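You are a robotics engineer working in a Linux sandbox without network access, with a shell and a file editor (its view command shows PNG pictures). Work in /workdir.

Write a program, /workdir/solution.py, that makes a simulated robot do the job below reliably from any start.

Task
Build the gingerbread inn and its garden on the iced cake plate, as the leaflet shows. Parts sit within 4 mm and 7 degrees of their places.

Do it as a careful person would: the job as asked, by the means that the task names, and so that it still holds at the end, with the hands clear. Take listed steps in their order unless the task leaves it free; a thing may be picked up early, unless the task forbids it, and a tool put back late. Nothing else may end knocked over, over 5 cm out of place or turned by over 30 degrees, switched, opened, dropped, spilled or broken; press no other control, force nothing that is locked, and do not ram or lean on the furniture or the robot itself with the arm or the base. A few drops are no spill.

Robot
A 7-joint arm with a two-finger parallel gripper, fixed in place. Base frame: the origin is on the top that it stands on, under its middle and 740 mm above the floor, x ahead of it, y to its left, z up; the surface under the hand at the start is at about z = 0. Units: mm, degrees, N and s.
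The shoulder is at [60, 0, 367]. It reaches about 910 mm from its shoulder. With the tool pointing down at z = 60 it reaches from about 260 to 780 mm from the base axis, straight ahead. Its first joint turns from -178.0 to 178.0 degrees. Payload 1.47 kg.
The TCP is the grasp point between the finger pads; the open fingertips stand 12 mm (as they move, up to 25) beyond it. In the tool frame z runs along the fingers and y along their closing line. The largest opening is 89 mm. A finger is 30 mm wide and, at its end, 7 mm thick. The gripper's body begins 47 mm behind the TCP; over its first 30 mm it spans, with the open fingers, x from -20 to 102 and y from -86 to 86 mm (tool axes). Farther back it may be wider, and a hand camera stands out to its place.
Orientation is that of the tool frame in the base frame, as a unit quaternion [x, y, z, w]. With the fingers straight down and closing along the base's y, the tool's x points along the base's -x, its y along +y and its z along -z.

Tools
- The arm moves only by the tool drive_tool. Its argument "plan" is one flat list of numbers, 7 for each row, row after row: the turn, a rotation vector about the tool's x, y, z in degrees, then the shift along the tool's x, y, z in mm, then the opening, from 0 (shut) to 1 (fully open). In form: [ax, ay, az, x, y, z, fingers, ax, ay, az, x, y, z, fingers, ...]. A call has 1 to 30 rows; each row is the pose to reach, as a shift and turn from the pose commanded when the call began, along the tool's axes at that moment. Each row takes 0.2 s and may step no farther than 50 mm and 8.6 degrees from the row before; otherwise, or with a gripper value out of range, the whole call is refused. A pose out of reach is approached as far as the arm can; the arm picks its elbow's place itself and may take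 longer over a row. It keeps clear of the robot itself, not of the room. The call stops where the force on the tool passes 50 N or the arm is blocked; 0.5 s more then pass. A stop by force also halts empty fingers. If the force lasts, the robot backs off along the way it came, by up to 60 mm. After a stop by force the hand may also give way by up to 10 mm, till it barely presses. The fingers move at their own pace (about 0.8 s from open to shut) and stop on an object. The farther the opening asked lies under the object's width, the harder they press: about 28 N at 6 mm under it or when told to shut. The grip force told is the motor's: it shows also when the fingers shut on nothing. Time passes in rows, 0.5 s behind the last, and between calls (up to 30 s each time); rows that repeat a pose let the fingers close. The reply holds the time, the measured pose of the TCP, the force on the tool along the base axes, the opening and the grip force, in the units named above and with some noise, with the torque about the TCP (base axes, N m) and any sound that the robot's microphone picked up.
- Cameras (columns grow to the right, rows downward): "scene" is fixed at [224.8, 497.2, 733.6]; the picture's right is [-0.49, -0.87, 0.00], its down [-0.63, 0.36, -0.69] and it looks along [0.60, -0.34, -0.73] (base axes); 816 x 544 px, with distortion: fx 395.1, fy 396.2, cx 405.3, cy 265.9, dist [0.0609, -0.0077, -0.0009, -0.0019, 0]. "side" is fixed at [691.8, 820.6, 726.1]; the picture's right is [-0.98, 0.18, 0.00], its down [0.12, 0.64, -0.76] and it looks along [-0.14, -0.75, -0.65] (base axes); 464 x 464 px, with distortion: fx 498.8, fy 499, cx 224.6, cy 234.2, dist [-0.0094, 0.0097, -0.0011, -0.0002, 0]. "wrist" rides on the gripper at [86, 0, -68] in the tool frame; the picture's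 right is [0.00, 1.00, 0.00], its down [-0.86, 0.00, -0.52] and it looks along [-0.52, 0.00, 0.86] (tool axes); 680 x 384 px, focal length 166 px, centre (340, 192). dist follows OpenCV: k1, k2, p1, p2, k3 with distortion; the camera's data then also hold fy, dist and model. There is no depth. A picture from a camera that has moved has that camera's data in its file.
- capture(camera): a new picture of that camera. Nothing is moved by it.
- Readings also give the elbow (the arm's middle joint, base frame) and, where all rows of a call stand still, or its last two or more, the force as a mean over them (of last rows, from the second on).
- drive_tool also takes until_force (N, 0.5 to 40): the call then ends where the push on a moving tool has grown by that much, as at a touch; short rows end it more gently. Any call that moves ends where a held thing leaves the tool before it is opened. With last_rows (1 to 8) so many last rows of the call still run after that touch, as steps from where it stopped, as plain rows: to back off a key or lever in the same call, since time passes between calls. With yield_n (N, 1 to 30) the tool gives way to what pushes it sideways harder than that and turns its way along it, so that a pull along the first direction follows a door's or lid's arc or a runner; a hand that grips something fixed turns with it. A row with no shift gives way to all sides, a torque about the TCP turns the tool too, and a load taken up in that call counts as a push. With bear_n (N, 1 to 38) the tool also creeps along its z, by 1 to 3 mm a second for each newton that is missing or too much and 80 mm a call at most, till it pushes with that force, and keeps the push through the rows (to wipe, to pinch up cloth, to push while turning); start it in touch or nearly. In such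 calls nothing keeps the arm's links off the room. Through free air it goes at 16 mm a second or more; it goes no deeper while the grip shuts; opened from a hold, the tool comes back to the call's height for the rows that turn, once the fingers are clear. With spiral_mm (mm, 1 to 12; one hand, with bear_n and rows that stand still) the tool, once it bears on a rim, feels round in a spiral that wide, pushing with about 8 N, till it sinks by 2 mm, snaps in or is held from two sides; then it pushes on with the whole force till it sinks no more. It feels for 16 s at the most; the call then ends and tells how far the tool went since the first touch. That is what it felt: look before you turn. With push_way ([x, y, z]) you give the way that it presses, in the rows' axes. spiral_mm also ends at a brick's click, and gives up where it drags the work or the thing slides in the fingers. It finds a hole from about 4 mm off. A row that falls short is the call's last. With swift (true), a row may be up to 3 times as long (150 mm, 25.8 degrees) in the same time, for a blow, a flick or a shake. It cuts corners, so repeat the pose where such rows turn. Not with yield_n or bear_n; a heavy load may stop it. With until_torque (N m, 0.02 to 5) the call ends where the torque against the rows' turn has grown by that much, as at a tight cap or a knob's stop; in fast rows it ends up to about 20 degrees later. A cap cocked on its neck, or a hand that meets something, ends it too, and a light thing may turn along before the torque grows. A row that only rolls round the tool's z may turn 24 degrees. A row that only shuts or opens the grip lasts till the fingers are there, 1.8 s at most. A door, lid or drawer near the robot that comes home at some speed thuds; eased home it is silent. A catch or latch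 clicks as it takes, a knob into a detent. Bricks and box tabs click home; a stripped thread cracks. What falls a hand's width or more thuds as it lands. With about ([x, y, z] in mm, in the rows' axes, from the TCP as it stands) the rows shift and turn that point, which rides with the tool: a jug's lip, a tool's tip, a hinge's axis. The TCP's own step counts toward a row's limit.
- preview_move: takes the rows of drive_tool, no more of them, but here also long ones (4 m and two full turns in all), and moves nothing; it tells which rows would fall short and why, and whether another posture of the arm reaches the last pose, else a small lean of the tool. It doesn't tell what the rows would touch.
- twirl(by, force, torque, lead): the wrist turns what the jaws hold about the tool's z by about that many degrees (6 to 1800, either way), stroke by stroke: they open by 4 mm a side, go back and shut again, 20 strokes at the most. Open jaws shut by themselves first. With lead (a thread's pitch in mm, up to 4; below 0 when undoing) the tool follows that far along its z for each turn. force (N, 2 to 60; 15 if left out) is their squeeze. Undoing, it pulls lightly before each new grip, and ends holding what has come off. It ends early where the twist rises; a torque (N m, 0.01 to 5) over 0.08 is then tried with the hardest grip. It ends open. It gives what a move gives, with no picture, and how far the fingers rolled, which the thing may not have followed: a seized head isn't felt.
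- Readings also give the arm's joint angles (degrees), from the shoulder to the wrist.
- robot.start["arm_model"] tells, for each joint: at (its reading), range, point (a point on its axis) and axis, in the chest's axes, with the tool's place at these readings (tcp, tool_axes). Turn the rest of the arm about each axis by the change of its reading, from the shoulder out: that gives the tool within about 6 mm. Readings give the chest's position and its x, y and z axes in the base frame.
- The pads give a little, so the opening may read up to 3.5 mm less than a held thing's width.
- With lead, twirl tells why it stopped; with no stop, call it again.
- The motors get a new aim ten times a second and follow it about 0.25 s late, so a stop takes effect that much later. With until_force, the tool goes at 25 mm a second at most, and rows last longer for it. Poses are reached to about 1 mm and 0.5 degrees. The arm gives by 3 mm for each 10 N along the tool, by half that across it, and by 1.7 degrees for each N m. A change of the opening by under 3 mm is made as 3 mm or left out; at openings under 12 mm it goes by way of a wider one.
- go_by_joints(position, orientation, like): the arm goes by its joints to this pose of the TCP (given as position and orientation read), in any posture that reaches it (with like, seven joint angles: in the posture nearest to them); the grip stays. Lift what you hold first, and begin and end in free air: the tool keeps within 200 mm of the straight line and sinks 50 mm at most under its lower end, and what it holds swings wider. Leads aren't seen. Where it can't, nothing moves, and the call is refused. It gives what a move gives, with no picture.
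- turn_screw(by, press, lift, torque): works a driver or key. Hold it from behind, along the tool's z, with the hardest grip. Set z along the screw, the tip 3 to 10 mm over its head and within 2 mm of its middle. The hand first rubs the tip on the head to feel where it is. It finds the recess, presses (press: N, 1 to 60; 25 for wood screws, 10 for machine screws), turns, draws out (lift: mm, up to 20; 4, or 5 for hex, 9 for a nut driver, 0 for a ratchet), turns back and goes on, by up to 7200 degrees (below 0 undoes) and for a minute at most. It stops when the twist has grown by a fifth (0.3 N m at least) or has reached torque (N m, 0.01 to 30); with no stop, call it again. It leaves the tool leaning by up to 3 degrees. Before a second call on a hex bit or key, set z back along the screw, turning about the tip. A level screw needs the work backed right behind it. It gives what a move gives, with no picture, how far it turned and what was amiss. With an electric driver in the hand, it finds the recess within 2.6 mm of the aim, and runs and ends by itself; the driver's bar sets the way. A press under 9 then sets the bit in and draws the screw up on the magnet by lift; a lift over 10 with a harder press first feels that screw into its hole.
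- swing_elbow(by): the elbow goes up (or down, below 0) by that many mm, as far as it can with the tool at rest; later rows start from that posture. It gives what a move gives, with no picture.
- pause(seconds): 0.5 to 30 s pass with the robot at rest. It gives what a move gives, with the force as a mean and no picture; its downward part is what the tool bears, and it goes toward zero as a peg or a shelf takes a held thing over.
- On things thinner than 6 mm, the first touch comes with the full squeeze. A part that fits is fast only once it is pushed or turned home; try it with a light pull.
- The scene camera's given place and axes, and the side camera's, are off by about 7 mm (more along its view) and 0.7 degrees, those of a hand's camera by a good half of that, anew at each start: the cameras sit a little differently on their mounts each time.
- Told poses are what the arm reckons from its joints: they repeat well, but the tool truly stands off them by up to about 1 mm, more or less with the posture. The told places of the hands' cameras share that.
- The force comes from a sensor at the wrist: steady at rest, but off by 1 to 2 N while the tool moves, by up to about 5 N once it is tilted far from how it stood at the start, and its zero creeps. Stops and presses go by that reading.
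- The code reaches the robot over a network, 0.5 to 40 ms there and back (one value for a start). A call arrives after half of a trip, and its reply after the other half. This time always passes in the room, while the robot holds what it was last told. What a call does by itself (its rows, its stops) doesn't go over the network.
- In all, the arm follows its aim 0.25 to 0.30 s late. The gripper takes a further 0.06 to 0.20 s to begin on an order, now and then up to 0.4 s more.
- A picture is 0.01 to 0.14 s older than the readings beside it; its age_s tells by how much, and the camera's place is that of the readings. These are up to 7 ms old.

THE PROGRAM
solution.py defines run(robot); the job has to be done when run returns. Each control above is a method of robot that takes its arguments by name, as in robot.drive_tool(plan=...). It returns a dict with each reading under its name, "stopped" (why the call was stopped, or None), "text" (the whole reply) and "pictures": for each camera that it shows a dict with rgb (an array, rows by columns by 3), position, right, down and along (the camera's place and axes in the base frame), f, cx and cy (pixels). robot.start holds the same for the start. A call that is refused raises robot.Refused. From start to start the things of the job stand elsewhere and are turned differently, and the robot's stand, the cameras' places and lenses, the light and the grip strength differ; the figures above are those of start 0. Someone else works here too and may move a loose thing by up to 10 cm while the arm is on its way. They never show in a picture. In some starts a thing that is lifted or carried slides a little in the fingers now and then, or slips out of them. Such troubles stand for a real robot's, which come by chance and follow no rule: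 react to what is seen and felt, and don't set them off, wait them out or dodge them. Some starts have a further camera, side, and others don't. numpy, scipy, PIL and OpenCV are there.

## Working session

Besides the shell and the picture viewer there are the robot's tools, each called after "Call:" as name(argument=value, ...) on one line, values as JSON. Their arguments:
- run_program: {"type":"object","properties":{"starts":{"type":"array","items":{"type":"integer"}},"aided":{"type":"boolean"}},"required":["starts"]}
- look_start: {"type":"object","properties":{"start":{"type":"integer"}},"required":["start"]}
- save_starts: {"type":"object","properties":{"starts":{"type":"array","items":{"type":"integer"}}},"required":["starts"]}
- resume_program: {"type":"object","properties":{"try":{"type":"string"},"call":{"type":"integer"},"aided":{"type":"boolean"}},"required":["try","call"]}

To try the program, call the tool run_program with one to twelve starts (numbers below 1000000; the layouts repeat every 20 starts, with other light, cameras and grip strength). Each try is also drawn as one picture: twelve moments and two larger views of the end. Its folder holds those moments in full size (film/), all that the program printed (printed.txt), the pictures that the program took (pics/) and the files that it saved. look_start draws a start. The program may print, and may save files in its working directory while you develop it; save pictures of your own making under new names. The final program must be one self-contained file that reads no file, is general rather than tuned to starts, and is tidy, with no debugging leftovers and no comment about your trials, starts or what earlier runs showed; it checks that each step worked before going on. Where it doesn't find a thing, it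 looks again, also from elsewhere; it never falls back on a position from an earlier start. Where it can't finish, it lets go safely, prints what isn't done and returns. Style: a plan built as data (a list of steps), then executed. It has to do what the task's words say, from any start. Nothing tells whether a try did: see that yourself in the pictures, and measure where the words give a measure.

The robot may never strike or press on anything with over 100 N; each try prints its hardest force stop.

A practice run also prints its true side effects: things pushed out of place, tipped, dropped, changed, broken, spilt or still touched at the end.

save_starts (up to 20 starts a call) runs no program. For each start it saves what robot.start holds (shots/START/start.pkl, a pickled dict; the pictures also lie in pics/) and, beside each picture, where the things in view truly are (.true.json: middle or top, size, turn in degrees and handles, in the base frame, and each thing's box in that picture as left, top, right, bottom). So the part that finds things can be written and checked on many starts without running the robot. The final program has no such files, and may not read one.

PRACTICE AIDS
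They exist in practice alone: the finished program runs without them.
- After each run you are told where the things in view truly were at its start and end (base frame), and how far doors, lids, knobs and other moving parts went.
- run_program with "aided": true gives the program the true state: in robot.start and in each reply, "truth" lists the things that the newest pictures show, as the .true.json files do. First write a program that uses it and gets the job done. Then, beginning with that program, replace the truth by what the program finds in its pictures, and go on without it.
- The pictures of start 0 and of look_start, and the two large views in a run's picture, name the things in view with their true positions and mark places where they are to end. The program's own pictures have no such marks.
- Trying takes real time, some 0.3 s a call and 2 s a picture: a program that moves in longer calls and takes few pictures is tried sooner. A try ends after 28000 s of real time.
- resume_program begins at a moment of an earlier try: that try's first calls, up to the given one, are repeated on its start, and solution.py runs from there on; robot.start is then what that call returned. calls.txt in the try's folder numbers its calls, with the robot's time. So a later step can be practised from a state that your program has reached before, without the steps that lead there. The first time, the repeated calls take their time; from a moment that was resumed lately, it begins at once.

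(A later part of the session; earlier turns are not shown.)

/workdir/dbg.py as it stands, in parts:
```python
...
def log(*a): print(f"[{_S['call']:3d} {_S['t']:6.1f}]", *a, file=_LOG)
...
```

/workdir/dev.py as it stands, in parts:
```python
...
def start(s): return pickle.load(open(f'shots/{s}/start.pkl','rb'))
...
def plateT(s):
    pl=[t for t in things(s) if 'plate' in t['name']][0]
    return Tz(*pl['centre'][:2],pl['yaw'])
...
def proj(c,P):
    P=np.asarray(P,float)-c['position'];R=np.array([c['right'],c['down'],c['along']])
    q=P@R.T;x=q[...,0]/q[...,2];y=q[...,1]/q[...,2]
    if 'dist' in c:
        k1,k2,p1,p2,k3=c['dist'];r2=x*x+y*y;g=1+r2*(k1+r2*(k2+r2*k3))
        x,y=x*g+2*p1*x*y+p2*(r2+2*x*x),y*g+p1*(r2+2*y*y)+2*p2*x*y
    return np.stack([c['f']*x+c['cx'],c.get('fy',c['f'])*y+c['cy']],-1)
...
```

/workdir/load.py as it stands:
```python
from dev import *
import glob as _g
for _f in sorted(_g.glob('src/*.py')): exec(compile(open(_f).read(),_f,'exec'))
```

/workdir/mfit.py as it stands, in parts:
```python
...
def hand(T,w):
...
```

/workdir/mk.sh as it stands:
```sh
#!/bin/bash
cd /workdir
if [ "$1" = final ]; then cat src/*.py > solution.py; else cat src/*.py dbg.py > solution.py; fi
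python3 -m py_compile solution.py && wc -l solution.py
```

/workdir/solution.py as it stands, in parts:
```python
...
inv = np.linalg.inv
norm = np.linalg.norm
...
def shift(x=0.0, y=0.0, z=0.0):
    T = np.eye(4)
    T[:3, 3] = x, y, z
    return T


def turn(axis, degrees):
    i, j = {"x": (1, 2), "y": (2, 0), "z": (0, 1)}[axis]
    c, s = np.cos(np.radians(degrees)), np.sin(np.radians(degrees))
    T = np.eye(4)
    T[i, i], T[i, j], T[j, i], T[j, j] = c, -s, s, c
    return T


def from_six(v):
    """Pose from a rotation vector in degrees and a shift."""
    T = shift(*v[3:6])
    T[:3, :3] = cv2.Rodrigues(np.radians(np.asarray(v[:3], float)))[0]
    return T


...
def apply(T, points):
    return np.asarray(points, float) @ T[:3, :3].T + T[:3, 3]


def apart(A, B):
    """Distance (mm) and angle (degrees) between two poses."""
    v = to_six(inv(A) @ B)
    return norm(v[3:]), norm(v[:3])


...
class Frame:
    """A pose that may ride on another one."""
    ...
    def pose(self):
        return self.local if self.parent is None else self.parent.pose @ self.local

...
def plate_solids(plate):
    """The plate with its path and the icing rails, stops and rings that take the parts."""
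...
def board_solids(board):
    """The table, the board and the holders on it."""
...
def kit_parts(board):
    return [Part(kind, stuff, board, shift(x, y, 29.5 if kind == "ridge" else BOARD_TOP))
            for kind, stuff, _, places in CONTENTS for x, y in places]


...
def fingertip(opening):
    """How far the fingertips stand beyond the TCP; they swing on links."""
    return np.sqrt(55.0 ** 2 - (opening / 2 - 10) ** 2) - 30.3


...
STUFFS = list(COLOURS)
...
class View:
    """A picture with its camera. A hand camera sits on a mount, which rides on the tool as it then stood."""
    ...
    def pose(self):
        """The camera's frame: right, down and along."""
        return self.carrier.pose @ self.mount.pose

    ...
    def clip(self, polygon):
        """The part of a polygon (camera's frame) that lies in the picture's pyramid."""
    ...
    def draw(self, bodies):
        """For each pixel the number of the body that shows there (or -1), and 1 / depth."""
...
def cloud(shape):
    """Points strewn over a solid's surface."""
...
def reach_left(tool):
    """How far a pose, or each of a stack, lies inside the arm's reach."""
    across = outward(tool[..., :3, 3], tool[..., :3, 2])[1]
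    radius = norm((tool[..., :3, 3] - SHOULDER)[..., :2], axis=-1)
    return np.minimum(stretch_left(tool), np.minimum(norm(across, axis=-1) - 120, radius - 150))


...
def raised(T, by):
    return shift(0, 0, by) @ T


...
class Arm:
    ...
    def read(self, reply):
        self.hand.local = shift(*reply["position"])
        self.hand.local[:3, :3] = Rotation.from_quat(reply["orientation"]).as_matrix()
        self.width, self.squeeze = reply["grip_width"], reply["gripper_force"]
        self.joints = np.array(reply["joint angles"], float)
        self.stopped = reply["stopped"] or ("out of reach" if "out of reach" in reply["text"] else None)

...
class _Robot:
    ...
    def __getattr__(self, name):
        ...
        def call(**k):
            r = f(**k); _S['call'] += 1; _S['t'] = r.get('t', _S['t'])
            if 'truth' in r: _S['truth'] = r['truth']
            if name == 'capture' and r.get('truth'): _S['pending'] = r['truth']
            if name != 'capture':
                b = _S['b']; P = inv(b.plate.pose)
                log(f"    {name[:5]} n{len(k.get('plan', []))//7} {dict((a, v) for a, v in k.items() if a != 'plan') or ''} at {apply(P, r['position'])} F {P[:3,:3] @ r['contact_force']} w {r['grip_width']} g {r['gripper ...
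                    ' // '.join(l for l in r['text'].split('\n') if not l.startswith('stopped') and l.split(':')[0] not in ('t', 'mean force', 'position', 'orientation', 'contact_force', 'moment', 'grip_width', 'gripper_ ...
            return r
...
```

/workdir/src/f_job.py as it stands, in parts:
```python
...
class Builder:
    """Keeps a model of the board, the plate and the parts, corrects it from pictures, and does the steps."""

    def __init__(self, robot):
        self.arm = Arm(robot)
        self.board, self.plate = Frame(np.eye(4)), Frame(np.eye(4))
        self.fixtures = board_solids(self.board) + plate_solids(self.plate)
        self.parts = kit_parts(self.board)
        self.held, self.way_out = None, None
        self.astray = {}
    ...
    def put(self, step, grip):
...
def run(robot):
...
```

Call:
run_program(starts=[0,1,5,19], aided=true)

```text
start 0: the program ran to its end; ended at 50 s after 19 calls; force stops 0; side effects: none; picture: runs/015_start0/film.png
truly, at the start (base frame, mm): iced cake plate middle [559.0, 43.0, 29.0], turned 135.0 degrees; gingerbread side wall middle [838.0, -76.0, 44.0], turned 135.0 degrees; gingerbread gable middle [689.0, -222.0, 77.0], turned 135.0 degrees; gingerbread roof middle [764.0, -149.0, 62.0], turned 135.0 degrees; split fir biscuit middle [372.0, 174.0, 52.0], turned 135.0 degrees; pointed fir biscuit middle [335.0, 138.0, 60.0], turned 135.0 degrees; gingerbread fence middle [402.0, 218.0, 32.0], turned 135.0 degrees; gingerbread side wall middle [875.0, -40.0, 44.0], turned 135.0 degrees; gingerbread gable middle [727.0, -186.0, 77.0], turned 135.0 degrees; gingerbread roof middle [801.0, -113.0, 62.0], turned 135.0 degrees; split fir biscuit middle [302.0, 246.0, 52.0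], turned 135.0 degrees; pointed fir biscuit middle [265.0, 209.0, 60.0], turned 135.0 degrees; gingerbread fence middle [439.0, 254.0, 32.0], turned 135.0 degrees; gingerbread sign middle [342.0, 299.0, 45.0], turned 135.0 degrees; short peppermint stick middle [621.0, 223.0, 44.0], turned 135.0 degrees; short peppermint stick middle [582.0, 262.0, 44.0], turned 135.0 degrees
truly, at the end (base frame, mm): iced cake plate middle [559.0, 43.0, 29.0], turned 135.0 degrees; gingerbread side wall middle [838.0, -76.0, 44.0], turned 135.0 degrees; gingerbread gable middle [689.0, -222.0, 77.0], turned 135.0 degrees; gingerbread roof middle [764.0, -149.0, 62.0], turned 135.0 degrees; split fir biscuit middle [372.0, 174.0, 52.0], turned 135.0 degrees; pointed fir biscuit middle [335.0, 138.0, 60.0], turned 135.0 degrees; gingerbread fence middle [402.0, 218.0, 32.0], turned 135.0 degrees; gingerbread side wall middle [875.0, -40.0, 44.0], turned 135.0 degrees; gingerbread gable middle [727.0, -186.0, 77.0], turned 135.0 degrees; gingerbread roof middle [801.0, -113.0, 62.0], turned 135.0 degrees; split fir biscuit middle [302.0, 246.0, 52.0], turned 135.0 degrees; pointed fir biscuit middle [265.0, 209.0, 60.0], turned 135.0 degrees; gingerbread fence middle [439.0, 254.0, 32.0], turned 135.0 degrees; gingerbread sign middle [342.0, 299.0, 45.0], turned 135.0 degrees; short peppermint stick middle [621.0, 223.0, 44.0], turned 135.0 degrees; short peppermint stick middle [582.0, 262.0, 44.0], turned 135.0 degrees
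^^^^^^^^^^^^^^^^
  File "solution.py", line 1487, in do
    return self.attempt(step, later)
           ~~~~~~~~~~~~^^^^^^^^^^^^^
  File "solution.py", line 1476, in attempt
    self.pick(self.busy, grip)
    ~~~~~~~~~^^^^^^^^^^^^^^^^^
  File "solution.py", line 1571, in g
    try: return f(self, *a, **k)
                ~^^^^^^^^^^^^^^^
  File "solution.py", line 1350, in pick
    gone += [part] * (found < 0.45 * expected or shares.get(part, 1) < 0.3)
            ~~~~~~~^~~~~~~~~~~~~~~~~~~~~~~~~~~~~~~~~~~~~~~~~~~~~~~~~~~~~~~~
TypeError: can't multiply sequence by non-int of type 'numpy.bool'

start 1: the program ran to its end; ended at 40 s after 15 calls; force stops 0; side effects: none; picture: runs/015_start1/film.png
truly, at the start (base frame, mm): iced cake plate middle [249.0, 438.0, 29.0], turned 96.0 degrees; gingerbread side wall middle [392.0, 171.0, 44.0], turned 96.0 degrees; gingerbread gable middle [185.0, 150.0, 77.0], turned 96.0 degrees; gingerbread roof middle [289.0, 161.0, 62.0], turned 96.0 degrees; split fir biscuit middle [186.0, 658.0, 52.0], turned 96.0 degrees; pointed fir biscuit middle [134.0, 653.0, 60.0], turned 96.0 degrees; gingerbread fence middle [237.0, 673.0, 32.0], turned 96.0 degrees; gingerbread side wall middle [444.0, 177.0, 44.0], turned 96.0 degrees; gingerbread gable middle [237.0, 156.0, 77.0], turned 96.0 degrees; gingerbread roof middle [341.0, 166.0, 62.0], turned 96.0 degrees; split fir biscuit middle [176.0, 758.0, 52.0], turned 96.0 degrees; pointed fir biscuit middle [124.0, 752.0, 60.0], turned 96.0 degrees; gingerbread fence middle [288.0, 679.0, 32.0], turned 96.0 degrees; gingerbread sign middle [240.0, 774.0, 45.0], turned 96.0 degrees; short peppermint stick middle [410.0, 540.0, 44.0], turned 96.0 degrees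; short peppermint stick middle [404.0, 595.0, 44.0], turned 96.0 degrees
truly, at the end (base frame, mm): iced cake plate middle [249.0, 438.0, 29.0], turned 96.0 degrees; gingerbread side wall middle [392.0, 171.0, 44.0], turned 96.0 degrees; gingerbread gable middle [185.0, 150.0, 77.0], turned 96.0 degrees; gingerbread roof middle [289.0, 161.0, 62.0], turned 96.0 degrees; split fir biscuit middle [186.0, 658.0, 52.0], turned 96.0 degrees; pointed fir biscuit middle [134.0, 653.0, 60.0], turned 96.0 degrees; gingerbread fence middle [237.0, 673.0, 32.0], turned 96.0 degrees; gingerbread side wall middle [444.0, 177.0, 44.0], turned 96.0 degrees; gingerbread gable middle [237.0, 156.0, 77.0], turned 96.0 degrees; gingerbread roof middle [341.0, 166.0, 62.0], turned 96.0 degrees; split fir biscuit middle [176.0, 758.0, 52.0], turned 96.0 degrees; pointed fir biscuit middle [124.0, 752.0, 60.0], turned 96.0 degrees; gingerbread fence middle [288.0, 679.0, 32.0], turned 96.0 degrees; gingerbread sign middle [240.0, 774.0, 45.0], turned 96.0 degrees; short peppermint stick middle [410.0, 540.0, 44.0], turned 96.0 degrees; short peppermint stick middle [404.0, 595.0, 44.0], turned 96.0 degrees
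^^^^^^^^^^^^^^^^
  File "solution.py", line 1487, in do
    return self.attempt(step, later)
           ~~~~~~~~~~~~^^^^^^^^^^^^^
  File "solution.py", line 1476, in attempt
    self.pick(self.busy, grip)
    ~~~~~~~~~^^^^^^^^^^^^^^^^^
  File "solution.py", line 1571, in g
    try: return f(self, *a, **k)
                ~^^^^^^^^^^^^^^^
  File "solution.py", line 1350, in pick
    gone += [part] * (found < 0.45 * expected or shares.get(part, 1) < 0.3)
            ~~~~~~~^~~~~~~~~~~~~~~~~~~~~~~~~~~~~~~~~~~~~~~~~~~~~~~~~~~~~~~~
TypeError: can't multiply sequence by non-int of type 'numpy.bool'

start 5: the program ran to its end; ended at 46 s after 17 calls; force stops 0; side effects: none; picture: runs/015_start5/film.png
truly, at the start (base frame, mm): iced cake plate middle [579.0, 84.0, 29.0], turned 140.0 degrees; gingerbread side wall middle [867.0, -10.0, 44.0], turned 140.0 degrees; gingerbread gable middle [733.0, -169.0, 77.0], turned 140.0 degrees; gingerbread roof middle [800.0, -89.0, 62.0], turned 140.0 degrees; split fir biscuit middle [381.0, 198.0, 52.0], turned 140.0 degrees; pointed fir biscuit middle [347.0, 158.0, 60.0], turned 140.0 degrees; gingerbread fence middle [407.0, 244.0, 32.0], turned 140.0 degrees; gingerbread side wall middle [901.0, 30.0, 44.0], turned 140.0 degrees; gingerbread gable middle [766.0, -129.0, 77.0], turned 140.0 degrees; gingerbread roof middle [833.0, -50.0, 62.0], turned 140.0 degrees; split fir biscuit middle [305.0, 263.0, 52.0], turned 140.0 degrees; pointed fir biscuit middle [271.0, 223.0, 60.0], turned 140.0 degrees; gingerbread fence middle [441.0, 284.0, 32.0], turned 140.0 degrees; gingerbread sign middle [340.0, 319.0, 45.0], turned 140.0 degrees; short peppermint stick middle [624.0, 268.0, 44.0], turned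 140.0 degrees; short peppermint stick middle [582.0, 304.0, 44.0], turned 140.0 degrees
truly, at the end (base frame, mm): iced cake plate middle [579.0, 84.0, 29.0], turned 140.0 degrees; gingerbread side wall middle [867.0, -10.0, 44.0], turned 140.0 degrees; gingerbread gable middle [733.0, -169.0, 77.0], turned 140.0 degrees; gingerbread roof middle [800.0, -89.0, 62.0], turned 140.0 degrees; split fir biscuit middle [381.0, 198.0, 52.0], turned 140.0 degrees; pointed fir biscuit middle [347.0, 158.0, 60.0], turned 140.0 degrees; gingerbread fence middle [407.0, 244.0, 32.0], turned 140.0 degrees; gingerbread side wall middle [901.0, 30.0, 44.0], turned 140.0 degrees; gingerbread gable middle [766.0, -129.0, 77.0], turned 140.0 degrees; gingerbread roof middle [833.0, -50.0, 62.0], turned 140.0 degrees; split fir biscuit middle [305.0, 263.0, 52.0], turned 140.0 degrees; pointed fir biscuit middle [271.0, 223.0, 60.0], turned 140.0 degrees; gingerbread fence middle [441.0, 284.0, 32.0], turned 140.0 degrees; gingerbread sign middle [340.0, 319.0, 45.0], turned 140.0 degrees; short peppermint stick middle [624.0, 268.0, 44.0], turned 140.0 degrees; short peppermint stick middle [582.0, 304.0, 44.0], turned 140.0 degrees
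^^^^^^^^^^^^^^^^
  File "solution.py", line 1487, in do
    return self.attempt(step, later)
           ~~~~~~~~~~~~^^^^^^^^^^^^^
  File "solution.py", line 1476, in attempt
    self.pick(self.busy, grip)
    ~~~~~~~~~^^^^^^^^^^^^^^^^^
  File "solution.py", line 1571, in g
    try: return f(self, *a, **k)
                ~^^^^^^^^^^^^^^^
  File "solution.py", line 1350, in pick
    gone += [part] * (found < 0.45 * expected or shares.get(part, 1) < 0.3)
            ~~~~~~~^~~~~~~~~~~~~~~~~~~~~~~~~~~~~~~~~~~~~~~~~~~~~~~~~~~~~~~~
TypeError: can't multiply sequence by non-int of type 'numpy.bool'

start 19: the program ran to its end; ended at 47 s after 18 calls; force stops 0; side effects: none; picture: runs/015_start19/film.png
truly, at the start (base frame, mm): iced cake plate middle [585.0, 12.0, 29.0], turned 131.0 degrees; gingerbread side wall middle [856.0, -123.0, 44.0], turned 131.0 degrees; gingerbread gable middle [699.0, -259.0, 77.0], turned 131.0 degrees; gingerbread roof middle [778.0, -191.0, 62.0], turned 131.0 degrees; split fir biscuit middle [406.0, 155.0, 52.0], turned 131.0 degrees; pointed fir biscuit middle [367.0, 121.0, 60.0], turned 131.0 degrees; gingerbread fence middle [439.0, 197.0, 32.0], turned 131.0 degrees; gingerbread side wall middle [895.0, -88.0, 44.0], turned 131.0 degrees; gingerbread gable middle [739.0, -225.0, 77.0], turned 131.0 degrees; gingerbread roof middle [817.0, -157.0, 62.0], turned 131.0 degrees; split fir biscuit middle [340.0, 230.0, 52.0], turned 131.0 degrees; pointed fir biscuit middle [301.0, 196.0, 60.0], turned 131.0 degrees; gingerbread fence middle [478.0, 231.0, 32.0], turned 131.0 degrees; gingerbread sign middle [383.0, 281.0, 45.0], turned 131.0 degrees; short peppermint stick middle [657.0, 188.0, 44.0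], turned 131.0 degrees; short peppermint stick middle [621.0, 230.0, 44.0], turned 131.0 degrees
truly, at the end (base frame, mm): iced cake plate middle [585.0, 12.0, 29.0], turned 131.0 degrees; gingerbread side wall middle [856.0, -123.0, 44.0], turned 131.0 degrees; gingerbread gable middle [699.0, -259.0, 77.0], turned 131.0 degrees; gingerbread roof middle [778.0, -191.0, 62.0], turned 131.0 degrees; split fir biscuit middle [406.0, 155.0, 52.0], turned 131.0 degrees; pointed fir biscuit middle [367.0, 121.0, 60.0], turned 131.0 degrees; gingerbread fence middle [439.0, 197.0, 32.0], turned 131.0 degrees; gingerbread side wall middle [895.0, -88.0, 44.0], turned 131.0 degrees; gingerbread gable middle [739.0, -225.0, 77.0], turned 131.0 degrees; gingerbread roof middle [817.0, -157.0, 62.0], turned 131.0 degrees; split fir biscuit middle [340.0, 230.0, 52.0], turned 131.0 degrees; pointed fir biscuit middle [301.0, 196.0, 60.0], turned 131.0 degrees; gingerbread fence middle [478.0, 231.0, 32.0], turned 131.0 degrees; gingerbread sign middle [383.0, 281.0, 45.0], turned 131.0 degrees; short peppermint stick middle [657.0, 188.0, 44.0], turned 131.0 degrees; short peppermint stick middle [621.0, 230.0, 44.0], turned 131.0 degrees
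^^^^^^^^^^^^^^^^
  File "solution.py", line 1487, in do
    return self.attempt(step, later)
           ~~~~~~~~~~~~^^^^^^^^^^^^^
  File "solution.py", line 1476, in attempt
    self.pick(self.busy, grip)
    ~~~~~~~~~^^^^^^^^^^^^^^^^^
  File "solution.py", line 1571, in g
    try: return f(self, *a, **k)
                ~^^^^^^^^^^^^^^^
  File "solution.py", line 1350, in pick
    gone += [part] * (found < 0.45 * expected or shares.get(part, 1) < 0.3)
            ~~~~~~~^~~~~~~~~~~~~~~~~~~~~~~~~~~~~~~~~~~~~~~~~~~~~~~~~~~~~~~~
TypeError: can't multiply sequence by non-int of type 'numpy.bool'
```

```bash
cd /workdir && python3 - <<'E'
def sub(f,a,b):
    s=open(f).read();assert a in s,(f,a);open(f,'w').write(s.replace(a,b,1))
sub('src/f_job.py','''        gone += [part] * (found < 0.45 * expected or shares.get(part, 1) < 0.3)
''','''        if found < 0.45 * expected or shares.get(part, 1) < 0.3:
            gone.append(part)
''')
E
cat > fake.py <<'E'
"""Offline stand-in: python3 fake.py START [event ...]; events: slide:N, slip:N, topple:N, move:N (N = pick number)"""
import sys,os,importlib.util
from dev import start,plateT,np,cv2,Rot
sys.path.insert(0,'/workdir');s0=start(int(sys.argv[1]));P=plateT(int(sys.argv[1]));os.makedirs('/tmp/fk'+sys.argv[1],exist_ok=True)
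import load as L
os.chdir('/tmp/fk'+sys.argv[1])
import solution as S
EV={int(e.split(':')[1]):e.split(':')[0] for e in sys.argv[2:]}
class Fake:
    class Refused(Exception):pass
    def __init__(s):
        s.W=L.Frame(P);s.fix=L.board_solids(s.W)+L.plate_solids(s.W);s.parts=L.kit_parts(s.W)
        s.hand=L.Frame(L.shift(*s0['position']));s.hand.local[:3,:3]=Rot.from_quat(s0['orientation']).as_matrix();s.open=88.9;s.held=None;s.n=0;s.t=0;s.ev=None
        s.start=s.reply();s.start['pictures']={c:s.pic(c) for c in('wrist','scene')}
    def reply(s,stop=None):
        T=s.hand.local
        return {'t':s.t,'position':T[:3,3].tolist(),'orientation':Rot.from_matrix(T[:3,:3]).as_quat().tolist(),'grip_width':s.hw-1 if s.held else s.open,'gripper_force':4. if s.held else 0.,'contact_force':[0,0,0],'moment':[0,0,0],'joint angles':[0,0,[0,40,0,0,0,0,0,0,0,0,0,0,0,0,0,0,0,0,0,0,0,0,120][int(s.t)%23],0,0,0,0],'stopped':stop,'text':'','pictures':{}}
    def pic(s,cam):
        p=dict(s0['pictures'][cam])
        if cam=='wrist':
            T=s.hand.local@L.MOUNT;p.update(position=T[:3,3],right=T[:3,0],down=T[:3,1],along=T[:3,2])
        v=L.View(p,L.Frame(L.MOUNT) if cam=='wrist' else None,s.open);B=s.fix+s.parts+v.hand;lab=v.draw(B)[0]
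        st=np.array([L.STUFFS.index(b.stuff) for b in B]+[L.STUFFS.index('wood')])[lab];y,x=np.indices(st.shape);st[(st==L.STUFFS.index('mint'))&((x+y)%12<3)]=L.STUFFS.index('stripe')
        c=L.PALETTE;g=((c[:,2]+1.4)*10-c[:,0]-c[:,1])/3;rgb=np.exp(np.c_[g+c[:,0],g,g+c[:,1]])-8
        p['rgb']=cv2.GaussianBlur(np.clip(rgb[st],0,255),(0,0),.7).astype(np.uint8);return p
    def capture(s,camera):
        r=s.reply();r['pictures']={camera:s.pic(camera)};return r
    def seats(s,p): return [p.home]+[T for _,k,st,pl in L.LEAFLET if (k,st)==(p.kind,p.stuff) for T in pl]
    def drive_tool(s,plan,until_force=None,**k):
        A=s.hand.local;rows=np.reshape(plan,(-1,7));last=np.eye(4);s.t+=.2*len(rows)+.5
        assert 1<=len(rows)<=30
        for r in rows:
            D=L.from_six(r[:6]);mm,dg=L.apart(last,D);last=D
            if mm>50 or dg>8.6 or not 0<=r[6]<=1: raise AssertionError(f'refused {mm} {dg} {r[6]}')
            was=s.hand.local;s.hand.local=A@D;s.open=r[6]*88.9;p=s.held
            if L.reach_left(s.hand.local)<-1: print('REACH',L.reach_left(s.hand.local))
            if p:
                mid=lambda T:L.apply(T,p.middle);near=min(s.seats(p),key=lambda T:L.norm(mid(P@T)-mid(p.pose)))
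                if s.open>s.hw+1:
                    s.held=None;p.put(p.pose,s.W)
                    if L.norm(mid(P@near)-mid(p.pose))<15: p.local=near
                elif s.ev and p.pose[2,3]>s.z0+20:
                    e,s.ev=s.ev,None;print('EVENT',e,p.name)
                    if e=='slide': p.put(L.raised(p.pose,-7),s.hand)
                    elif e=='move':
                        q=s.parts[-2];q.local=L.shift(-25,25,0)@q.local
                    else:
                        s.held=None;p.parent=s.W;p.local=p.home@(L.shift(6,0,0)@L.turn('x',9) if e=='slip' and p.kind in L.OUTLINES else np.eye(4) if e=='slip' else L.shift(0,-13,p.width/2-(15.5 if p.kind=='ridge' else 0))@L.turn('z',170 if p.kind in L.ROUND else 0)@L.turn('x',90))
                        if e=='gone': p.local=L.shift(0,0,-700)
                        return s.reply('held thing left')
                elif until_force and L.norm((mid(P@near)-mid(p.pose))[:2])<10 and (mid(P@near)-mid(p.pose))[2]>1:
                    s.hand.local=L.raised(s.hand.local,(mid(P@near)-mid(p.pose))[2]);return s.reply('force')
            else:
                for p in s.parts:
                    q=L.apply(L.inv(s.hand.local)@p.pose,L.cloud(p.shape));q=q[(abs(q[:,0])<15)&(q[:,2]>-15)&(q[:,2]<L.fingertip(s.open))&(abs(q[:,1])<s.open/2+8)]
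                    if len(q) and np.ptp(q[:,1])>s.open+.3:
                        s.held=p;s.hw=np.ptp(q[:,1]) if np.ptp(q[:,1])>25 else p.width;p.put(p.pose,s.hand);s.n+=1;s.ev=EV.get(s.n);s.z0=p.pose[2,3];break
        return s.reply()
    def swing_elbow(s,by): s.t+=1;return s.reply()
    def go_by_joints(s,position,orientation,like):
        s.t+=1;s.hand.local=L.shift(*position);s.hand.local[:3,:3]=Rot.from_quat(orientation).as_matrix();return s.reply()
F=Fake();S.run(F)
print('t',F.t,'unplaced',[p.name for p in F.parts if not any(p.local is T for T in F.seats(p)[1:])])
E
./mk.sh; export OMP_NUM_THREADS=1; (time python3 fake.py 3 slide:1 slip:3 move:6 slide:8 topple:17 topple:25 > /tmp/a.txt 2>&1 &  python3 fake.py 0 slip:1 slide:7 topple:10 slide:14 > /tmp/b.txt 2>&1; wait); cat /tmp/a.txt /tmp/b.txt
```

```text
1586 solution.py
EVENT slide wall
Step 2, wall: the part didn't go home.
EVENT slip wall
Step 2, wall: the hand didn't come up freely.
EVENT move gable
EVENT slide roof
Step 8, gumdrop: a part isn't where it was.
EVENT topple yellow gumdrop
Step 8, gumdrop: the hand didn't come up freely.
Step 8, gumdrop: the yellow gumdrop lies where the fingers can't take it.
EVENT topple stick
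Step 11, stick: the hand didn't come up freely.
Step 11, stick: the stick lies where the fingers can't take it.
Step 11, stick: the stick lies where the fingers can't take it.
Step 11, stick: the stick lies where the fingers can't take it.
Step 11, stick: the stick lies where the fingers can't take it.
Step 11, stick: the stick lies where the fingers can't take it.
Step 11, stick: the stick lies where the fingers can't take it.
Step 11, stick: the stick lies where the fingers can't take it.
Not done: ['stick']
t 1025.9000000000005 unplaced ['stick']
EVENT slip wall
Step 2, wall: the hand didn't come up freely.
EVENT slide gable
Step 3, gable: the part didn't go home.
EVENT topple roof
Step 4, roof: the hand didn't come up freely.
Step 4, roof: the roof lies where the fingers can't take it.
Step 4, roof: the roof lies where the fingers can't take it.
Step 4, roof: the roof lies where the fingers can't take it.
Step 4, roof: the roof lies where the fingers can't take it.
Step 4, roof: the roof lies where the fingers can't take it.
Step 4, roof: the roof lies where the fingers can't take it.
Step 4, roof: the roof lies where the fingers can't take it.
Not done: ['roof', 'ridge', 'split fir', 'split fir', 'pointed fir', 'pointed fir', 'gumdrop', 'gumdrop', 'gumdrop', 'gumdrop', 'sign', 'fence', 'fence', 'stick', 'stick']
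t 516.6999999999994 unplaced ['roof', 'split fir', 'split fir', 'pointed fir', 'pointed fir', 'fence', 'fence', 'sign', 'stick', 'stick', 'ridge', 'yellow gumdrop', 'orange gumdrop', 'red gumdrop', 'purple gumdrop']
real	2m43.254s
user	2m40.487s
sys	0m1.546s
```

Call:
run_program(starts=[0,1,5,19], aided=true)

```text
start 0: the program ran to its end; ended at 768 s after 408 calls; force stops 0; side effects: none; picture: runs/016_start0/film.png
truly, at the start (base frame, mm): iced cake plate middle [559.0, 43.0, 29.0], turned 135.0 degrees; gingerbread side wall middle [838.0, -76.0, 44.0], turned 135.0 degrees; gingerbread gable middle [689.0, -222.0, 77.0], turned 135.0 degrees; gingerbread roof middle [764.0, -149.0, 62.0], turned 135.0 degrees; split fir biscuit middle [372.0, 174.0, 52.0], turned 135.0 degrees; pointed fir biscuit middle [335.0, 138.0, 60.0], turned 135.0 degrees; gingerbread fence middle [402.0, 218.0, 32.0], turned 135.0 degrees; gingerbread side wall middle [875.0, -40.0, 44.0], turned 135.0 degrees; gingerbread gable middle [727.0, -186.0, 77.0], turned 135.0 degrees; gingerbread roof middle [801.0, -113.0, 62.0], turned 135.0 degrees; split fir biscuit middle [302.0, 246.0, 52.0], turned 135.0 degrees; pointed fir biscuit middle [265.0, 209.0, 60.0], turned 135.0 degrees; gingerbread fence middle [439.0, 254.0, 32.0], turned 135.0 degrees; gingerbread sign middle [342.0, 299.0, 45.0], turned 135.0 degrees; short peppermint stick middle [621.0, 223.0, 44.0], turned 135.0 degrees; short peppermint stick middle [582.0, 262.0, 44.0], turned 135.0 degrees
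truly, at the end (base frame, mm): iced cake plate middle [559.0, 43.0, 29.0], turned 135.0 degrees; gingerbread side wall middle [573.0, -21.0, 60.0], turned -135.0 degrees; gingerbread gable middle [567.0, 50.0, 93.0], turned 135.0 degrees; gingerbread roof middle [506.0, 47.0, 126.0], turned -135.0 degrees; split fir biscuit middle [613.0, -76.0, 68.0], turned -135.0 degrees; pointed fir biscuit middle [613.0, -76.0, 76.0], turned 134.0 degrees; gingerbread fence middle [562.0, 177.0, 48.0], turned 135.0 degrees; gingerbread side wall middle [496.0, 58.0, 60.0], turned 45.0 degrees; gingerbread gable middle [503.0, -14.0, 93.0], turned 135.0 degrees; gingerbread roof middle [563.0, -11.0, 126.0], turned -135.0 degrees; split fir biscuit middle [441.0, 98.0, 68.0], turned -135.0 degrees; pointed fir biscuit middle [441.0, 98.0, 76.0], turned 135.0 degrees; gingerbread fence middle [695.0, 42.0, 48.0], turned -46.0 degrees; gingerbread sign middle [499.0, 161.0, 61.0], turned -45.0 degrees; short peppermint stick middle [647.0, 91.0, 60.0], turned 180.0 degrees; short peppermint stick middle [608.0, 130.0, 60.0], turned -151.0 degrees
Step 2, wall: the part didn't go home.

start 1: the program ran to its end; ended at 1069 s after 591 calls; force stops 0; side effects: none; picture: runs/016_start1/film.png
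truly, at the start (base frame, mm): iced cake plate middle [249.0, 438.0, 29.0], turned 96.0 degrees; gingerbread side wall middle [392.0, 171.0, 44.0], turned 96.0 degrees; gingerbread gable middle [185.0, 150.0, 77.0], turned 96.0 degrees; gingerbread roof middle [289.0, 161.0, 62.0], turned 96.0 degrees; split fir biscuit middle [186.0, 658.0, 52.0], turned 96.0 degrees; pointed fir biscuit middle [134.0, 653.0, 60.0], turned 96.0 degrees; gingerbread fence middle [237.0, 673.0, 32.0], turned 96.0 degrees; gingerbread side wall middle [444.0, 177.0, 44.0], turned 96.0 degrees; gingerbread gable middle [237.0, 156.0, 77.0], turned 96.0 degrees; gingerbread roof middle [341.0, 166.0, 62.0], turned 96.0 degrees; split fir biscuit middle [176.0, 758.0, 52.0], turned 96.0 degrees; pointed fir biscuit middle [124.0, 752.0, 60.0], turned 96.0 degrees; gingerbread fence middle [288.0, 679.0, 32.0], turned 96.0 degrees; gingerbread sign middle [240.0, 774.0, 45.0], turned 96.0 degrees; short peppermint stick middle [410.0, 540.0, 44.0], turned 96.0 degrees; short peppermint stick middle [404.0, 595.0, 44.0], turned 96.0 degrees
truly, at the end (base frame, mm): iced cake plate middle [250.0, 438.0, 29.0], turned 96.0 degrees; gingerbread side wall middle [221.0, 380.0, 60.0], turned 6.0 degrees; gingerbread gable middle [260.0, 439.0, 93.0], turned 96.0 degrees; gingerbread roof middle [219.0, 394.0, 126.0], turned 5.0 degrees; split fir biscuit middle [218.0, 312.0, 68.0], turned 6.0 degrees; pointed fir biscuit middle [193.0, 556.0, 76.0], turned 95.0 degrees; gingerbread fence middle [335.0, 543.0, 48.0], turned 96.0 degrees; gingerbread side wall middle [209.0, 489.0, 60.0], turned -174.0 degrees; gingerbread gable middle [170.0, 430.0, 93.0], turned 96.0 degrees; gingerbread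 roof middle [212.0, 475.0, 126.0], turned 5.0 degrees; split fir biscuit middle [193.0, 555.0, 68.0], turned 6.0 degrees; pointed fir biscuit middle [218.0, 313.0, 76.0], turned 96.0 degrees; gingerbread fence middle [354.0, 354.0, 48.0], turned 96.0 degrees; gingerbread sign middle [276.0, 570.0, 61.0], turned 96.0 degrees; short peppermint stick middle [348.0, 420.0, 60.0], turned 96.0 degrees; short peppermint stick middle [342.0, 476.0, 60.0], turned 126.0 degrees
Step 8, gumdrop: the part didn't go home.
Step 8, gumdrop: the part didn't go home.
Step 8, gumdrop: the part didn't go home.
Step 8, gumdrop: the part didn't go home.
Step 8, gumdrop: a part isn't where it was.

start 5: the program ran to its end; ended at 995 s after 527 calls; force stops 0; side effects: none; picture: runs/016_start5/film.png
truly, at the start (base frame, mm): iced cake plate middle [579.0, 84.0, 29.0], turned 140.0 degrees; gingerbread side wall middle [867.0, -10.0, 44.0], turned 140.0 degrees; gingerbread gable middle [733.0, -169.0, 77.0], turned 140.0 degrees; gingerbread roof middle [800.0, -89.0, 62.0], turned 140.0 degrees; split fir biscuit middle [381.0, 198.0, 52.0], turned 140.0 degrees; pointed fir biscuit middle [347.0, 158.0, 60.0], turned 140.0 degrees; gingerbread fence middle [407.0, 244.0, 32.0], turned 140.0 degrees; gingerbread side wall middle [901.0, 30.0, 44.0], turned 140.0 degrees; gingerbread gable middle [766.0, -129.0, 77.0], turned 140.0 degrees; gingerbread roof middle [833.0, -50.0, 62.0], turned 140.0 degrees; split fir biscuit middle [305.0, 263.0, 52.0], turned 140.0 degrees; pointed fir biscuit middle [271.0, 223.0, 60.0], turned 140.0 degrees; gingerbread fence middle [441.0, 284.0, 32.0], turned 140.0 degrees; gingerbread sign middle [340.0, 319.0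, 45.0], turned 140.0 degrees; short peppermint stick middle [624.0, 268.0, 44.0], turned 140.0 degrees; short peppermint stick middle [582.0, 304.0, 44.0], turned 140.0 degrees
truly, at the end (base frame, mm): iced cake plate middle [579.0, 84.0, 29.0], turned 140.0 degrees; gingerbread side wall middle [599.0, 21.0, 60.0], turned -130.0 degrees; gingerbread gable middle [586.0, 91.0, 93.0], turned 140.0 degrees; gingerbread roof middle [526.0, 82.0, 126.0], turned -130.0 degrees; split fir biscuit middle [643.0, -30.0, 68.0], turned -130.0 degrees; pointed fir biscuit middle [643.0, -30.0, 76.0], turned -40.0 degrees; gingerbread fence middle [569.0, 217.0, 48.0], turned 140.0 degrees; gingerbread side wall middle [515.0, 93.0, 60.0], turned 50.0 degrees; gingerbread gable middle [528.0, 22.0, 93.0], turned 140.0 degrees; gingerbread roof middle [588.0, 29.0, 126.0], turned -130.0 degrees; split fir biscuit middle [457.0, 129.0, 68.0], turned -130.0 degrees; pointed fir biscuit middle [456.0, 129.0, 76.0], turned 140.0 degrees; gingerbread fence middle [714.0, 94.0, 48.0], turned 140.0 degrees; gingerbread sign middle [508.0, 197.0, 61.0], turned 140.0 degrees; short peppermint stick middle [620.0, 175.0, 60.0], turned -135.0 degrees; short peppermint stick middle [662.0, 139.0, 60.0], turned -153.0 degrees
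Step 8, gumdrop: the part didn't go home.
Step 8, gumdrop: the part didn't go home.
Step 11, stick: a part isn't where it was.

start 19: the program ran to its end; ended at 354 s after 172 calls; force stops 0; side effects: none; picture: runs/016_start19/film.png
truly, at the start (base frame, mm): iced cake plate middle [585.0, 12.0, 29.0], turned 131.0 degrees; gingerbread side wall middle [856.0, -123.0, 44.0], turned 131.0 degrees; gingerbread gable middle [699.0, -259.0, 77.0], turned 131.0 degrees; gingerbread roof middle [778.0, -191.0, 62.0], turned 131.0 degrees; split fir biscuit middle [406.0, 155.0, 52.0], turned 131.0 degrees; pointed fir biscuit middle [367.0, 121.0, 60.0], turned 131.0 degrees; gingerbread fence middle [439.0, 197.0, 32.0], turned 131.0 degrees; gingerbread side wall middle [895.0, -88.0, 44.0], turned 131.0 degrees; gingerbread gable middle [739.0, -225.0, 77.0], turned 131.0 degrees; gingerbread roof middle [817.0, -157.0, 62.0], turned 131.0 degrees; split fir biscuit middle [340.0, 230.0, 52.0], turned 131.0 degrees; pointed fir biscuit middle [301.0, 196.0, 60.0], turned 131.0 degrees; gingerbread fence middle [478.0, 231.0, 32.0], turned 131.0 degrees; gingerbread sign middle [383.0, 281.0, 45.0], turned 131.0 degrees; short peppermint stick middle [657.0, 188.0, 44.0], turned 131.0 degrees; short peppermint stick middle [621.0, 230.0, 44.0], turned 131.0 degrees
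truly, at the end (base frame, mm): iced cake plate middle [585.0, 12.0, 29.0], turned 131.0 degrees; gingerbread side wall middle [595.0, -52.0, 60.0], turned -139.0 degrees; gingerbread gable middle [593.0, 19.0, 93.0], turned 132.0 degrees; gingerbread roof middle [532.0, 19.0, 126.0], turned -138.0 degrees; split fir biscuit middle [406.0, 155.0, 52.0], turned 131.0 degrees; pointed fir biscuit middle [367.0, 121.0, 60.0], turned 131.0 degrees; gingerbread fence middle [439.0, 197.0, 32.0], turned 131.0 degrees; gingerbread side wall middle [523.0, 31.0, 60.0], turned 41.0 degrees; gingerbread gable middle [526.0, -41.0, 93.0], turned 132.0 degrees; gingerbread roof middle [585.0, -42.0, 126.0], turned -138.0 degrees; split fir biscuit middle [340.0, 230.0, 52.0], turned 131.0 degrees; pointed fir biscuit middle [301.0, 196.0, 60.0], turned 131.0 degrees; gingerbread fence middle [478.0, 231.0, 32.0], turned 131.0 degrees; gingerbread sign middle [383.0, 281.0, 45.0], turned 131.0 degrees; short peppermint stick middle [657.0, 188.0, 44.0], turned 131.0 degrees; short peppermint stick middle [621.0, 230.0, 44.0], turned 131.0 degrees
Step 5, ridge: the move was cut short.
Step 5, ridge: it found no way there; nothing moved.
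Step 5, ridge: the move was cut short.
Step 5, ridge: it found no way there; nothing moved.
Step 5, ridge: the move was cut short.
Step 5, ridge: it found no way there; nothing moved.
Step 5, ridge: the move was cut short.
Step 5, ridge: it found no way there; nothing moved.
Not done: ['ridge', 'split fir', 'split fir', 'pointed fir', 'pointed fir', 'gumdrop', 'gumdrop', 'gumdrop', 'gumdrop', 'sign', 'fence', 'fence', 'stick', 'stick']
    ~~~~~~~~~~~~~~^^^^^^^^^^^^^^^^^^^^^^^^^^^^^^^^^^^^^^^^^^^
  File "solution.py", line 1254, in view_from
    self.travel(within(goal, 15))
    ~~~~~~~~~~~^^^^^^^^^^^^^^^^^^
  File "solution.py", line 1208, in travel
    self.fly(goal)
    ~~~~~~~~^^^^^^
  File "solution.py", line 1195, in fly
    return self.expect(self.arm.follow([way[:1], way[1:], [goal]]), "the move was cut short")
           ~~~~~~~~~~~^^^^^^^^^^^^^^^^^^^^^^^^^^^^^^^^^^^^^^^^^^^^^^^^^^^^^^^^^^^^^^^^^^^^^^^
  File "solution.py", line 1163, in expect
    raise Trouble(otherwise)
<run_path>.Trouble: the move was cut short
```

```bash
cd /workdir; grep -B7 -A16 -m1 "TROUBLE" runs/016_start19/log.txt | grep -v "fit\|truth-m\|SITS" | sed 's/ F \[[^]]*\]//' | cut -c1-250; grep -h -B1 swing runs/016_start0/log.txt | grep -o "swing\|J \[.*\]" | paste -sd' ' | cut -c1-600
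```

```text
[115  233.3] SHARES 86/90 spl:0.89 spl:0.81 fen:0.79 fen:0.82 sig:0.81 rid*:0.60
[116  234.8]     drive n4  at [ 284.5 -154.4   65. ] w 24.0 g 0.1 J [ 28  75  25  45 153 -64 -84]  
[117  236.4]     drive n5 {'until_force': 5} at [ 284.5 -154.5   51.9] w 24.0 g 0.0 J [ 28  77  25  44 152 -64 -84]  
[118  238.5]     drive n3  at [ 284.4 -154.4   51.8] w 9.2 g 17.8 J [ 28  77  25  44 152 -64 -84]  
[119  240.3]     drive n6  at [ 285.7 -154.3   87.2] w 9.2 g 17.9 J [ 27  72  26  47 152 -66 -83]  
[119  240.3] put ridge@[ 0.  35.5] c2 tool[ 0.  -0.   0.  -0.   0.  22.5]
[120  244.9]     drive n23  at [  3.3  33.5 227.3] w 9.2 g 18.0 J [ -39   78   93   82  101  -95 -176]  out of reach, approached as far as the arm can: row 19 (row 19: joint 6, 7 at its end (1 is at the shoulder); short by 4.0 mm and 1.0 degrees)
[120  244.9] !! TROUBLE in put the move was cut short
[120  244.9] set_back
[121  248.2]     drive n13  at [ 42.4  75.9 429.3] w 9.2 g 18.2 J [ -37   38   71   70  144  -95 -153]  
[121  248.2] set_back
[122  249.4]     swing n0 {'by': 200} at [ 42.4  76.  429.4] w 9.2 g 18.0 J [ -29   30   49   68  157  -90 -163]  out of reach, approached as far as the arm can: row 1
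[123  254.2]     drive n21  at [ 285.5 -153.8   98.5] w 9.2 g 17.7 J [ 25  72  33  48 146 -67 -80]  
[124  259.4]     drive n23 {'until_force': 4.0} at [ 285.2 -154.6   56.6] w 9.2 g 17.8 J [ 26  77  33  45 145 -65 -81]  
[124  259.4] SEAT ridge 0 0.4 [ 0.8 -0.2]
[125  260.9]     drive n3  at [ 285.2 -154.6   56.5] w 17.2 g 0.0 J [ 26  77  33  45 145 -65 -81]  
[126  263.3]     drive n9  at [ 284.7 -155.   111.3] w 17.2 g 0.1 J [ 25  71  35  47 145 -69 -80]  
[126  263.3] pick ridge#15 c2 tool[ 0.  -0.   0.  -0.   0.  22.5]
[127  264.2]     swing n0 {'by': 200} at [ 284.6 -155.   111.2] w 17.2 g 0.0 J [ 25  71  35  47 145 -69 -80]  out of reach, approached as far as the arm can: row 1
[128  266.8]     drive n8  at [ 285.1 -154.6   84.9] w 50.4 g 0.0 J [ 25  74  34  46 144 -68 -80]  
[129  266.8] SHARES 85/89 spl:0.86 spl:0.80 fen:0.78 fen:0.80 sig:0.80 rid*:0.62
[130  268.3]     drive n4  at [ 285.8 -154.    64.9] w 24.4 g 0.1 J [ 25  75  34  48 143 -65 -79]  
[131  269.9]     drive n5 {'until_force': 5} at [ 285.9 -154.    52. ] w 24.4 g 0.1 J [ 25  77  34  47 143 -64 -79]  
swing J [-56 -19  41 126  13  69 159] swing J [-26  18  36 110 -12  57   9] J [-37  36  48 114 -37  47 -95] swing J [  -8   26   17  115  -11   40 -112] swing J [ 81  22 -55 150  71 -18 -91] swing J [ 61  38 -21 110  22  36  72] swing J [ 34   9 -33 123   6  50 -46] swing J [  0  29  -9 107   6  44 -57]
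```

```bash
cd /workdir && cat > st.py <<'E'
import re,sys,glob,collections,numpy as np
S=collections.defaultdict(list);SH=collections.defaultdict(list);H=collections.defaultdict(list)
for d in sorted(glob.glob(f'runs/{sys.argv[1]}*')):
    seat=[];final=False
    for l in open(d+'/log.txt'):
        t=l[13:].strip()
        if t.startswith('FINAL'): final=True
        if m:=re.match(r'SEAT (.*?) (\d+) ([-\d.]+)',t):
            if m[2]=='0': seat.append([m[1]])
            seat[-1].append(m[3])
        if m:=re.match(r'SITS (.*?) (\d) share (\S+) hits (\d+)/(\d+) off (\S+) (\S+)',t):
            S[m[1].split()[-1]+'F'*final].append((float(m[3]),(int(m[4])+1)/(int(m[5])+1),float(m[6]),float(m[7])))
        if m:=re.match(r'SHARES (\d+)/(\d+)(.*)',t):
            for w in m[3].split():
                k,v=w.split(':');SH[k].append(float(v))
                if '*' in k: H[k].append(int(m[1])/max(1,int(m[2])))
    print(d[9:],' ; '.join(s[0]+' '+' '.join(s[1:]) for s in seat if len(s)>2))
if len(sys.argv)>2:
    for k,v in S.items():
        v=np.array(v);print(k,len(v),'share',np.sort(v[:,0])[:3],'hits',np.sort(v[:,1])[:3].round(2),'mm',np.sort(v[:,2])[-3:],'deg',np.sort(v[:,3])[-3:])
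    print({k:sorted(v)[:3] for k,v in SH.items()});print({k:np.round(sorted(v)[:2],2).tolist() for k,v in H.items()})
E
python3 st.py 016 1; grep -A12 -m1 "put wall" runs/016_start0/log.txt | cut -c1-170
```

```text
start0 wall 5.5 5.7 5.9 6.1 5.8 ; orange gumdrop 3.7 4.7 -0.1 ; red gumdrop 4.7 2.8 4.2 4.2 2.8 3.9 2.9 3.9 3.5 0.0
start1 orange gumdrop 4.6 4.6 4.0 4.5 4.5 3.6 4.4 3.9 4.1 4.1 2.1 4.0 3.2 3.6 3.7 ; orange gumdrop 4.5 4.0 3.6 3.7 3.7 3.6 3.5 2.8 3.3 3.2 2.6 3.2 2.8 2.6 3.2 ; orange gumdrop 4.3 4.3 2.9 4.3 4.2 4.2 4.1 3.0 3.7 3.8 2.9 3.6 3.7 3.6 3.5 ; orange gumdrop 4.4 4.4 3.7 3.9 3.6 3.4 3.7 2.6 3.4 3.2 2.3 3.3 2.7 2.8 3.2 ; orange gumdrop 4.1 4.0 2.3 4.1 3.5 3.5 4.0 1.5 3.6 3.4 1.6 3.5 1.2 ; purple gumdrop 1.7 1.5 0.8 ; red gumdrop 3.8 3.5 4.5 0.7
start19 
start5 orange gumdrop 5.9 5.9 4.6 4.9 5.3 3.6 5.5 4.1 4.1 5.1 3.2 5.4 4.7 3.8 5.0 ; orange gumdrop 3.2 4.3 4.1 3.5 4.0 2.6 3.4 3.6 2.5 3.9 0.9 ; red gumdrop 4.4 4.2 4.3 4.1 4.0 4.4 4.8 5.2 5.1 3.6 5.1 4.9 4.9 5.1 3.0 ; red gumdrop 3.8 3.4 5.1 3.7 3.7 4.3 3.6 3.6 4.2 0.2
wall 8 share [0.78 0.8  0.85] hits [0.77 0.81 0.87] mm [1.1 1.4 1.6] deg [0.9 1.  1.4]
gable 8 share [0.84 0.85 0.87] hits [0.83 0.89 0.94] mm [0.7 0.8 1. ] deg [0.5 0.6 0.6]
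roof 8 share [0.63 0.66 0.72] hits [0.45 0.58 0.63] mm [1.4 1.4 1.6] deg [0.7 0.7 0.7]
ridge 3 share [1.09 1.17 1.23] hits [0.95 0.99 1.  ] mm [1.3 1.6 1.7] deg [0.3 0.3 0.5]
fir 12 share [0.75 0.76 0.8 ] hits [0.74 0.76 0.77] mm [0.9 1.  1. ] deg [0.7 1.1 1.2]
gumdrop 12 share [0.71 0.72 0.73] hits [0.75 0.76 0.79] mm [1.3 1.7 2.7] deg [0.3 0.3 0.4]
sign 3 share [0.75 0.79 0.85] hits [0.84 0.89 0.98] mm [0.6 0.6 1.6] deg [0.4 1.  1.1]
fence 6 share [0.86 0.86 0.87] hits [0.78 0.78 0.93] mm [0.7 0.8 0.9] deg [0.7 0.8 1.9]
stick 7 share [0.15 0.44 0.51] hits [0.8  0.93 0.93] mm [0.6 0.7 0.7] deg [0.7 0.8 0.9]
wallF 6 share [0.99 1.   1.  ] hits [0.9  0.9  0.91] mm [0.9 0.9 1. ] deg [0.4 0.4 0.6]
roofF 6 share [0.72 0.74 0.75] hits [0.63 0.72 0.82] mm [1.8 1.8 2.8] deg [0.4 0.5 0.5]
gableF 6 share [0.68 0.9  0.93] hits [0.5  0.62 0.89] mm [1.  1.  1.4] deg [0.5 0.9 1.2]
firF 12 share [0.48 0.54 0.57] hits [0.74 0.78 0.79] mm [1.2 1.3 1.4] deg [1.  1.2 1.6]
fenceF 6 share [0.63 0.65 0.73] hits [0.83 0.88 0.88] mm [1.7 1.8 2.6] deg [1.1 1.1 1.8]
signF 3 share [0.76 0.81 0.82] hits [0.82 0.87 0.9 ] mm [0.3 0.5 1.1] deg [0.6 0.8 1.2]
stickF 6 share [0.44 0.59 0.66] hits [0.86 0.89 0.96] mm [0.7 0.8 1. ] deg [0.5 0.5 0.5]
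ridgeF 3 share [0.72 0.98 1.13] hits [0.89 0.89 0.9 ] mm [2.4 3.5 3.5] deg [0.4 0.6 0.7]
gumdropF 12 share [0.52 0.59 0.61] hits [0.87 0.89 0.9 ] mm [2.4 2.6 2.8] deg [0.5 0.6 0.7]
{'wal*': [0.87, 0.89, 0.91], 'wal': [0.89, 0.89, 0.9], 'roo': [0.72, 0.73, 0.73], 'gab': [0.85, 0.86, 0.86], 'yel': [0.57, 0.6, 0.6], 'gab*': [0.85, 0.86, 0.87], 'roo*': [0.85, 0.89, 0.89], 'spl': [0.64, 0.7, 0.78], 'poi': [0.71, 0.71, 0.74], 'fen': [0.49, 0.61, 0.65], 'sig': [0.75, 0.8, 0.81], 'rid*': [0.6, 0.62, 0.68], 'spl*': [0.85, 0.87, 0.88], 'roo+': [0.39, 0.73, 0.8], 'gab+': [0.73, 0.8, 0.87], 'spl+': [0.53, 0.61, 0.68], 'poi*': [0.85, 0.9, 0.9], 'wal+': [0.6, 0.74, 0.79], 'poi+': [0.79, 0.8, 0.84], 'ora*': [0.74, 0.75, 0.75], 'red': [0.75, 0.76, 0.77], 'pur': [0.69, 0.71, 0.71], 'sti': [0.19, 0.43, 0.55], 'ora+': [0.58, 0.58, 0.6], 'pur*': [0.0, 0.75, 0.78], 'yel*': [0.72, 0.77, 0.79], 'pur+': [0.71, 0.72, 0.73], 'yel+': [0.44, 0.46, 0.53], 'red*': [0.81, 0.81, 0.82], 'sig*': [0.83, 0.83, 0.87], 'fen*': [0.81, 0.83, 0.84], 'sig+': [0.71, 0.79, 0.8], 'fen+': [0.67, 0.7, 0.73], 'sti*': [0.26, 0.31, 0.34], 'rid+': [0.4], 'red+': [0.77], 'sti+': [0.88, 1.17]}
{'wal*': [0.78, 0.81], 'gab*': [0.93, 0.93], 'roo*': [0.89, 0.91], 'rid*': [0.95, 0.96], 'spl*': [0.68, 0.87], 'poi*': [0.63, 0.79], 'ora*': [1.0, 1.0], 'pur*': [0.0, 0.95], 'yel*': [0.9, 1.0], 'red*': [0.75, 0.85], 'sig*': [0.63, 0.91], 'fen*': [0.75, 0.91], 'sti*': [0.9, 0.9]}
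[ 23   56.3] put wall@[55.  35.5] c31 tool[  0.  -42.    0.  -16.3   0.   56.4]
[ 24   62.1]     drive n26  at [ 54.5  20.1 121.5] F [ 0.2 -0.1 -0.2] w 7.6 g 20.8 J [ 22  44  -5  92 -15  83 -20]  
[ 25   62.1]       truth-model: wall#0 [-0.8  0.3 -5.9] tilt 0/0 yaw 0
[ 25   62.1]   fit4 plate [-0.  -0.  -0.   0.2 -0.1  0.3] (288, 290) 0.1s
[ 26   64.0]     drive n6 {'until_force': 4} at [54.9 19.6 99.4] F [ 0.1  0.1 -0.2] w 7.6 g 20.5 J [ 21  46  -4  92 -15  80 -20]  
[ 27   64.0]       truth-model: wall#0 [-1.1 -0.1 -6.2] tilt 1/0 yaw 0
[ 27   64.0]   fit5 plate [ 0.  -0.   0.1  0.   0.3  0.1] (306, 323) 0.1s
[ 28   65.3]     drive n3  at [54.9 19.6 98.8] F [ 0.2  0.1 -0.5] w 7.6 g 20.3 J [ 21  46  -4  92 -15  81 -20]  
[ 29   67.1]     drive n8 {'until_force': 4.0} at [54.8 19.8 92. ] F [-0.1  0.4  0.5] w 7.6 g 21.2 J [ 21  47  -4  91 -15  81 -20] stopped in row 6: the force on the tool
[ 30   69.2]     drive n8 {'bear_n': 3, 'push_way': [0.6736979127552732, 0.00028437395174653936, 0.7390067939340234]} at [54.8 19.7 92. ] F [0.6 1.1 3.3] w 7.6 g 20.4 J [
[ 31   71.8]     drive n10 {'bear_n': 3, 'push_way': [0.6749720319326287, 0.000992641246245124, 0.7378426463495418], 'yield_n': 1} at [55.  19.6 92. ] F [-0.8  0.5  2.5] 
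[ 31   71.8] SEAT wall 0 5.5 [-0.  -0.1]
[ 32   73.2]     drive n4  at [55.8 19.9 94.3] F [-1.6 -0.5 -0.3] w 7.6 g 21.0 J [ 22  47  -4  92 -15  81 -20]  
```

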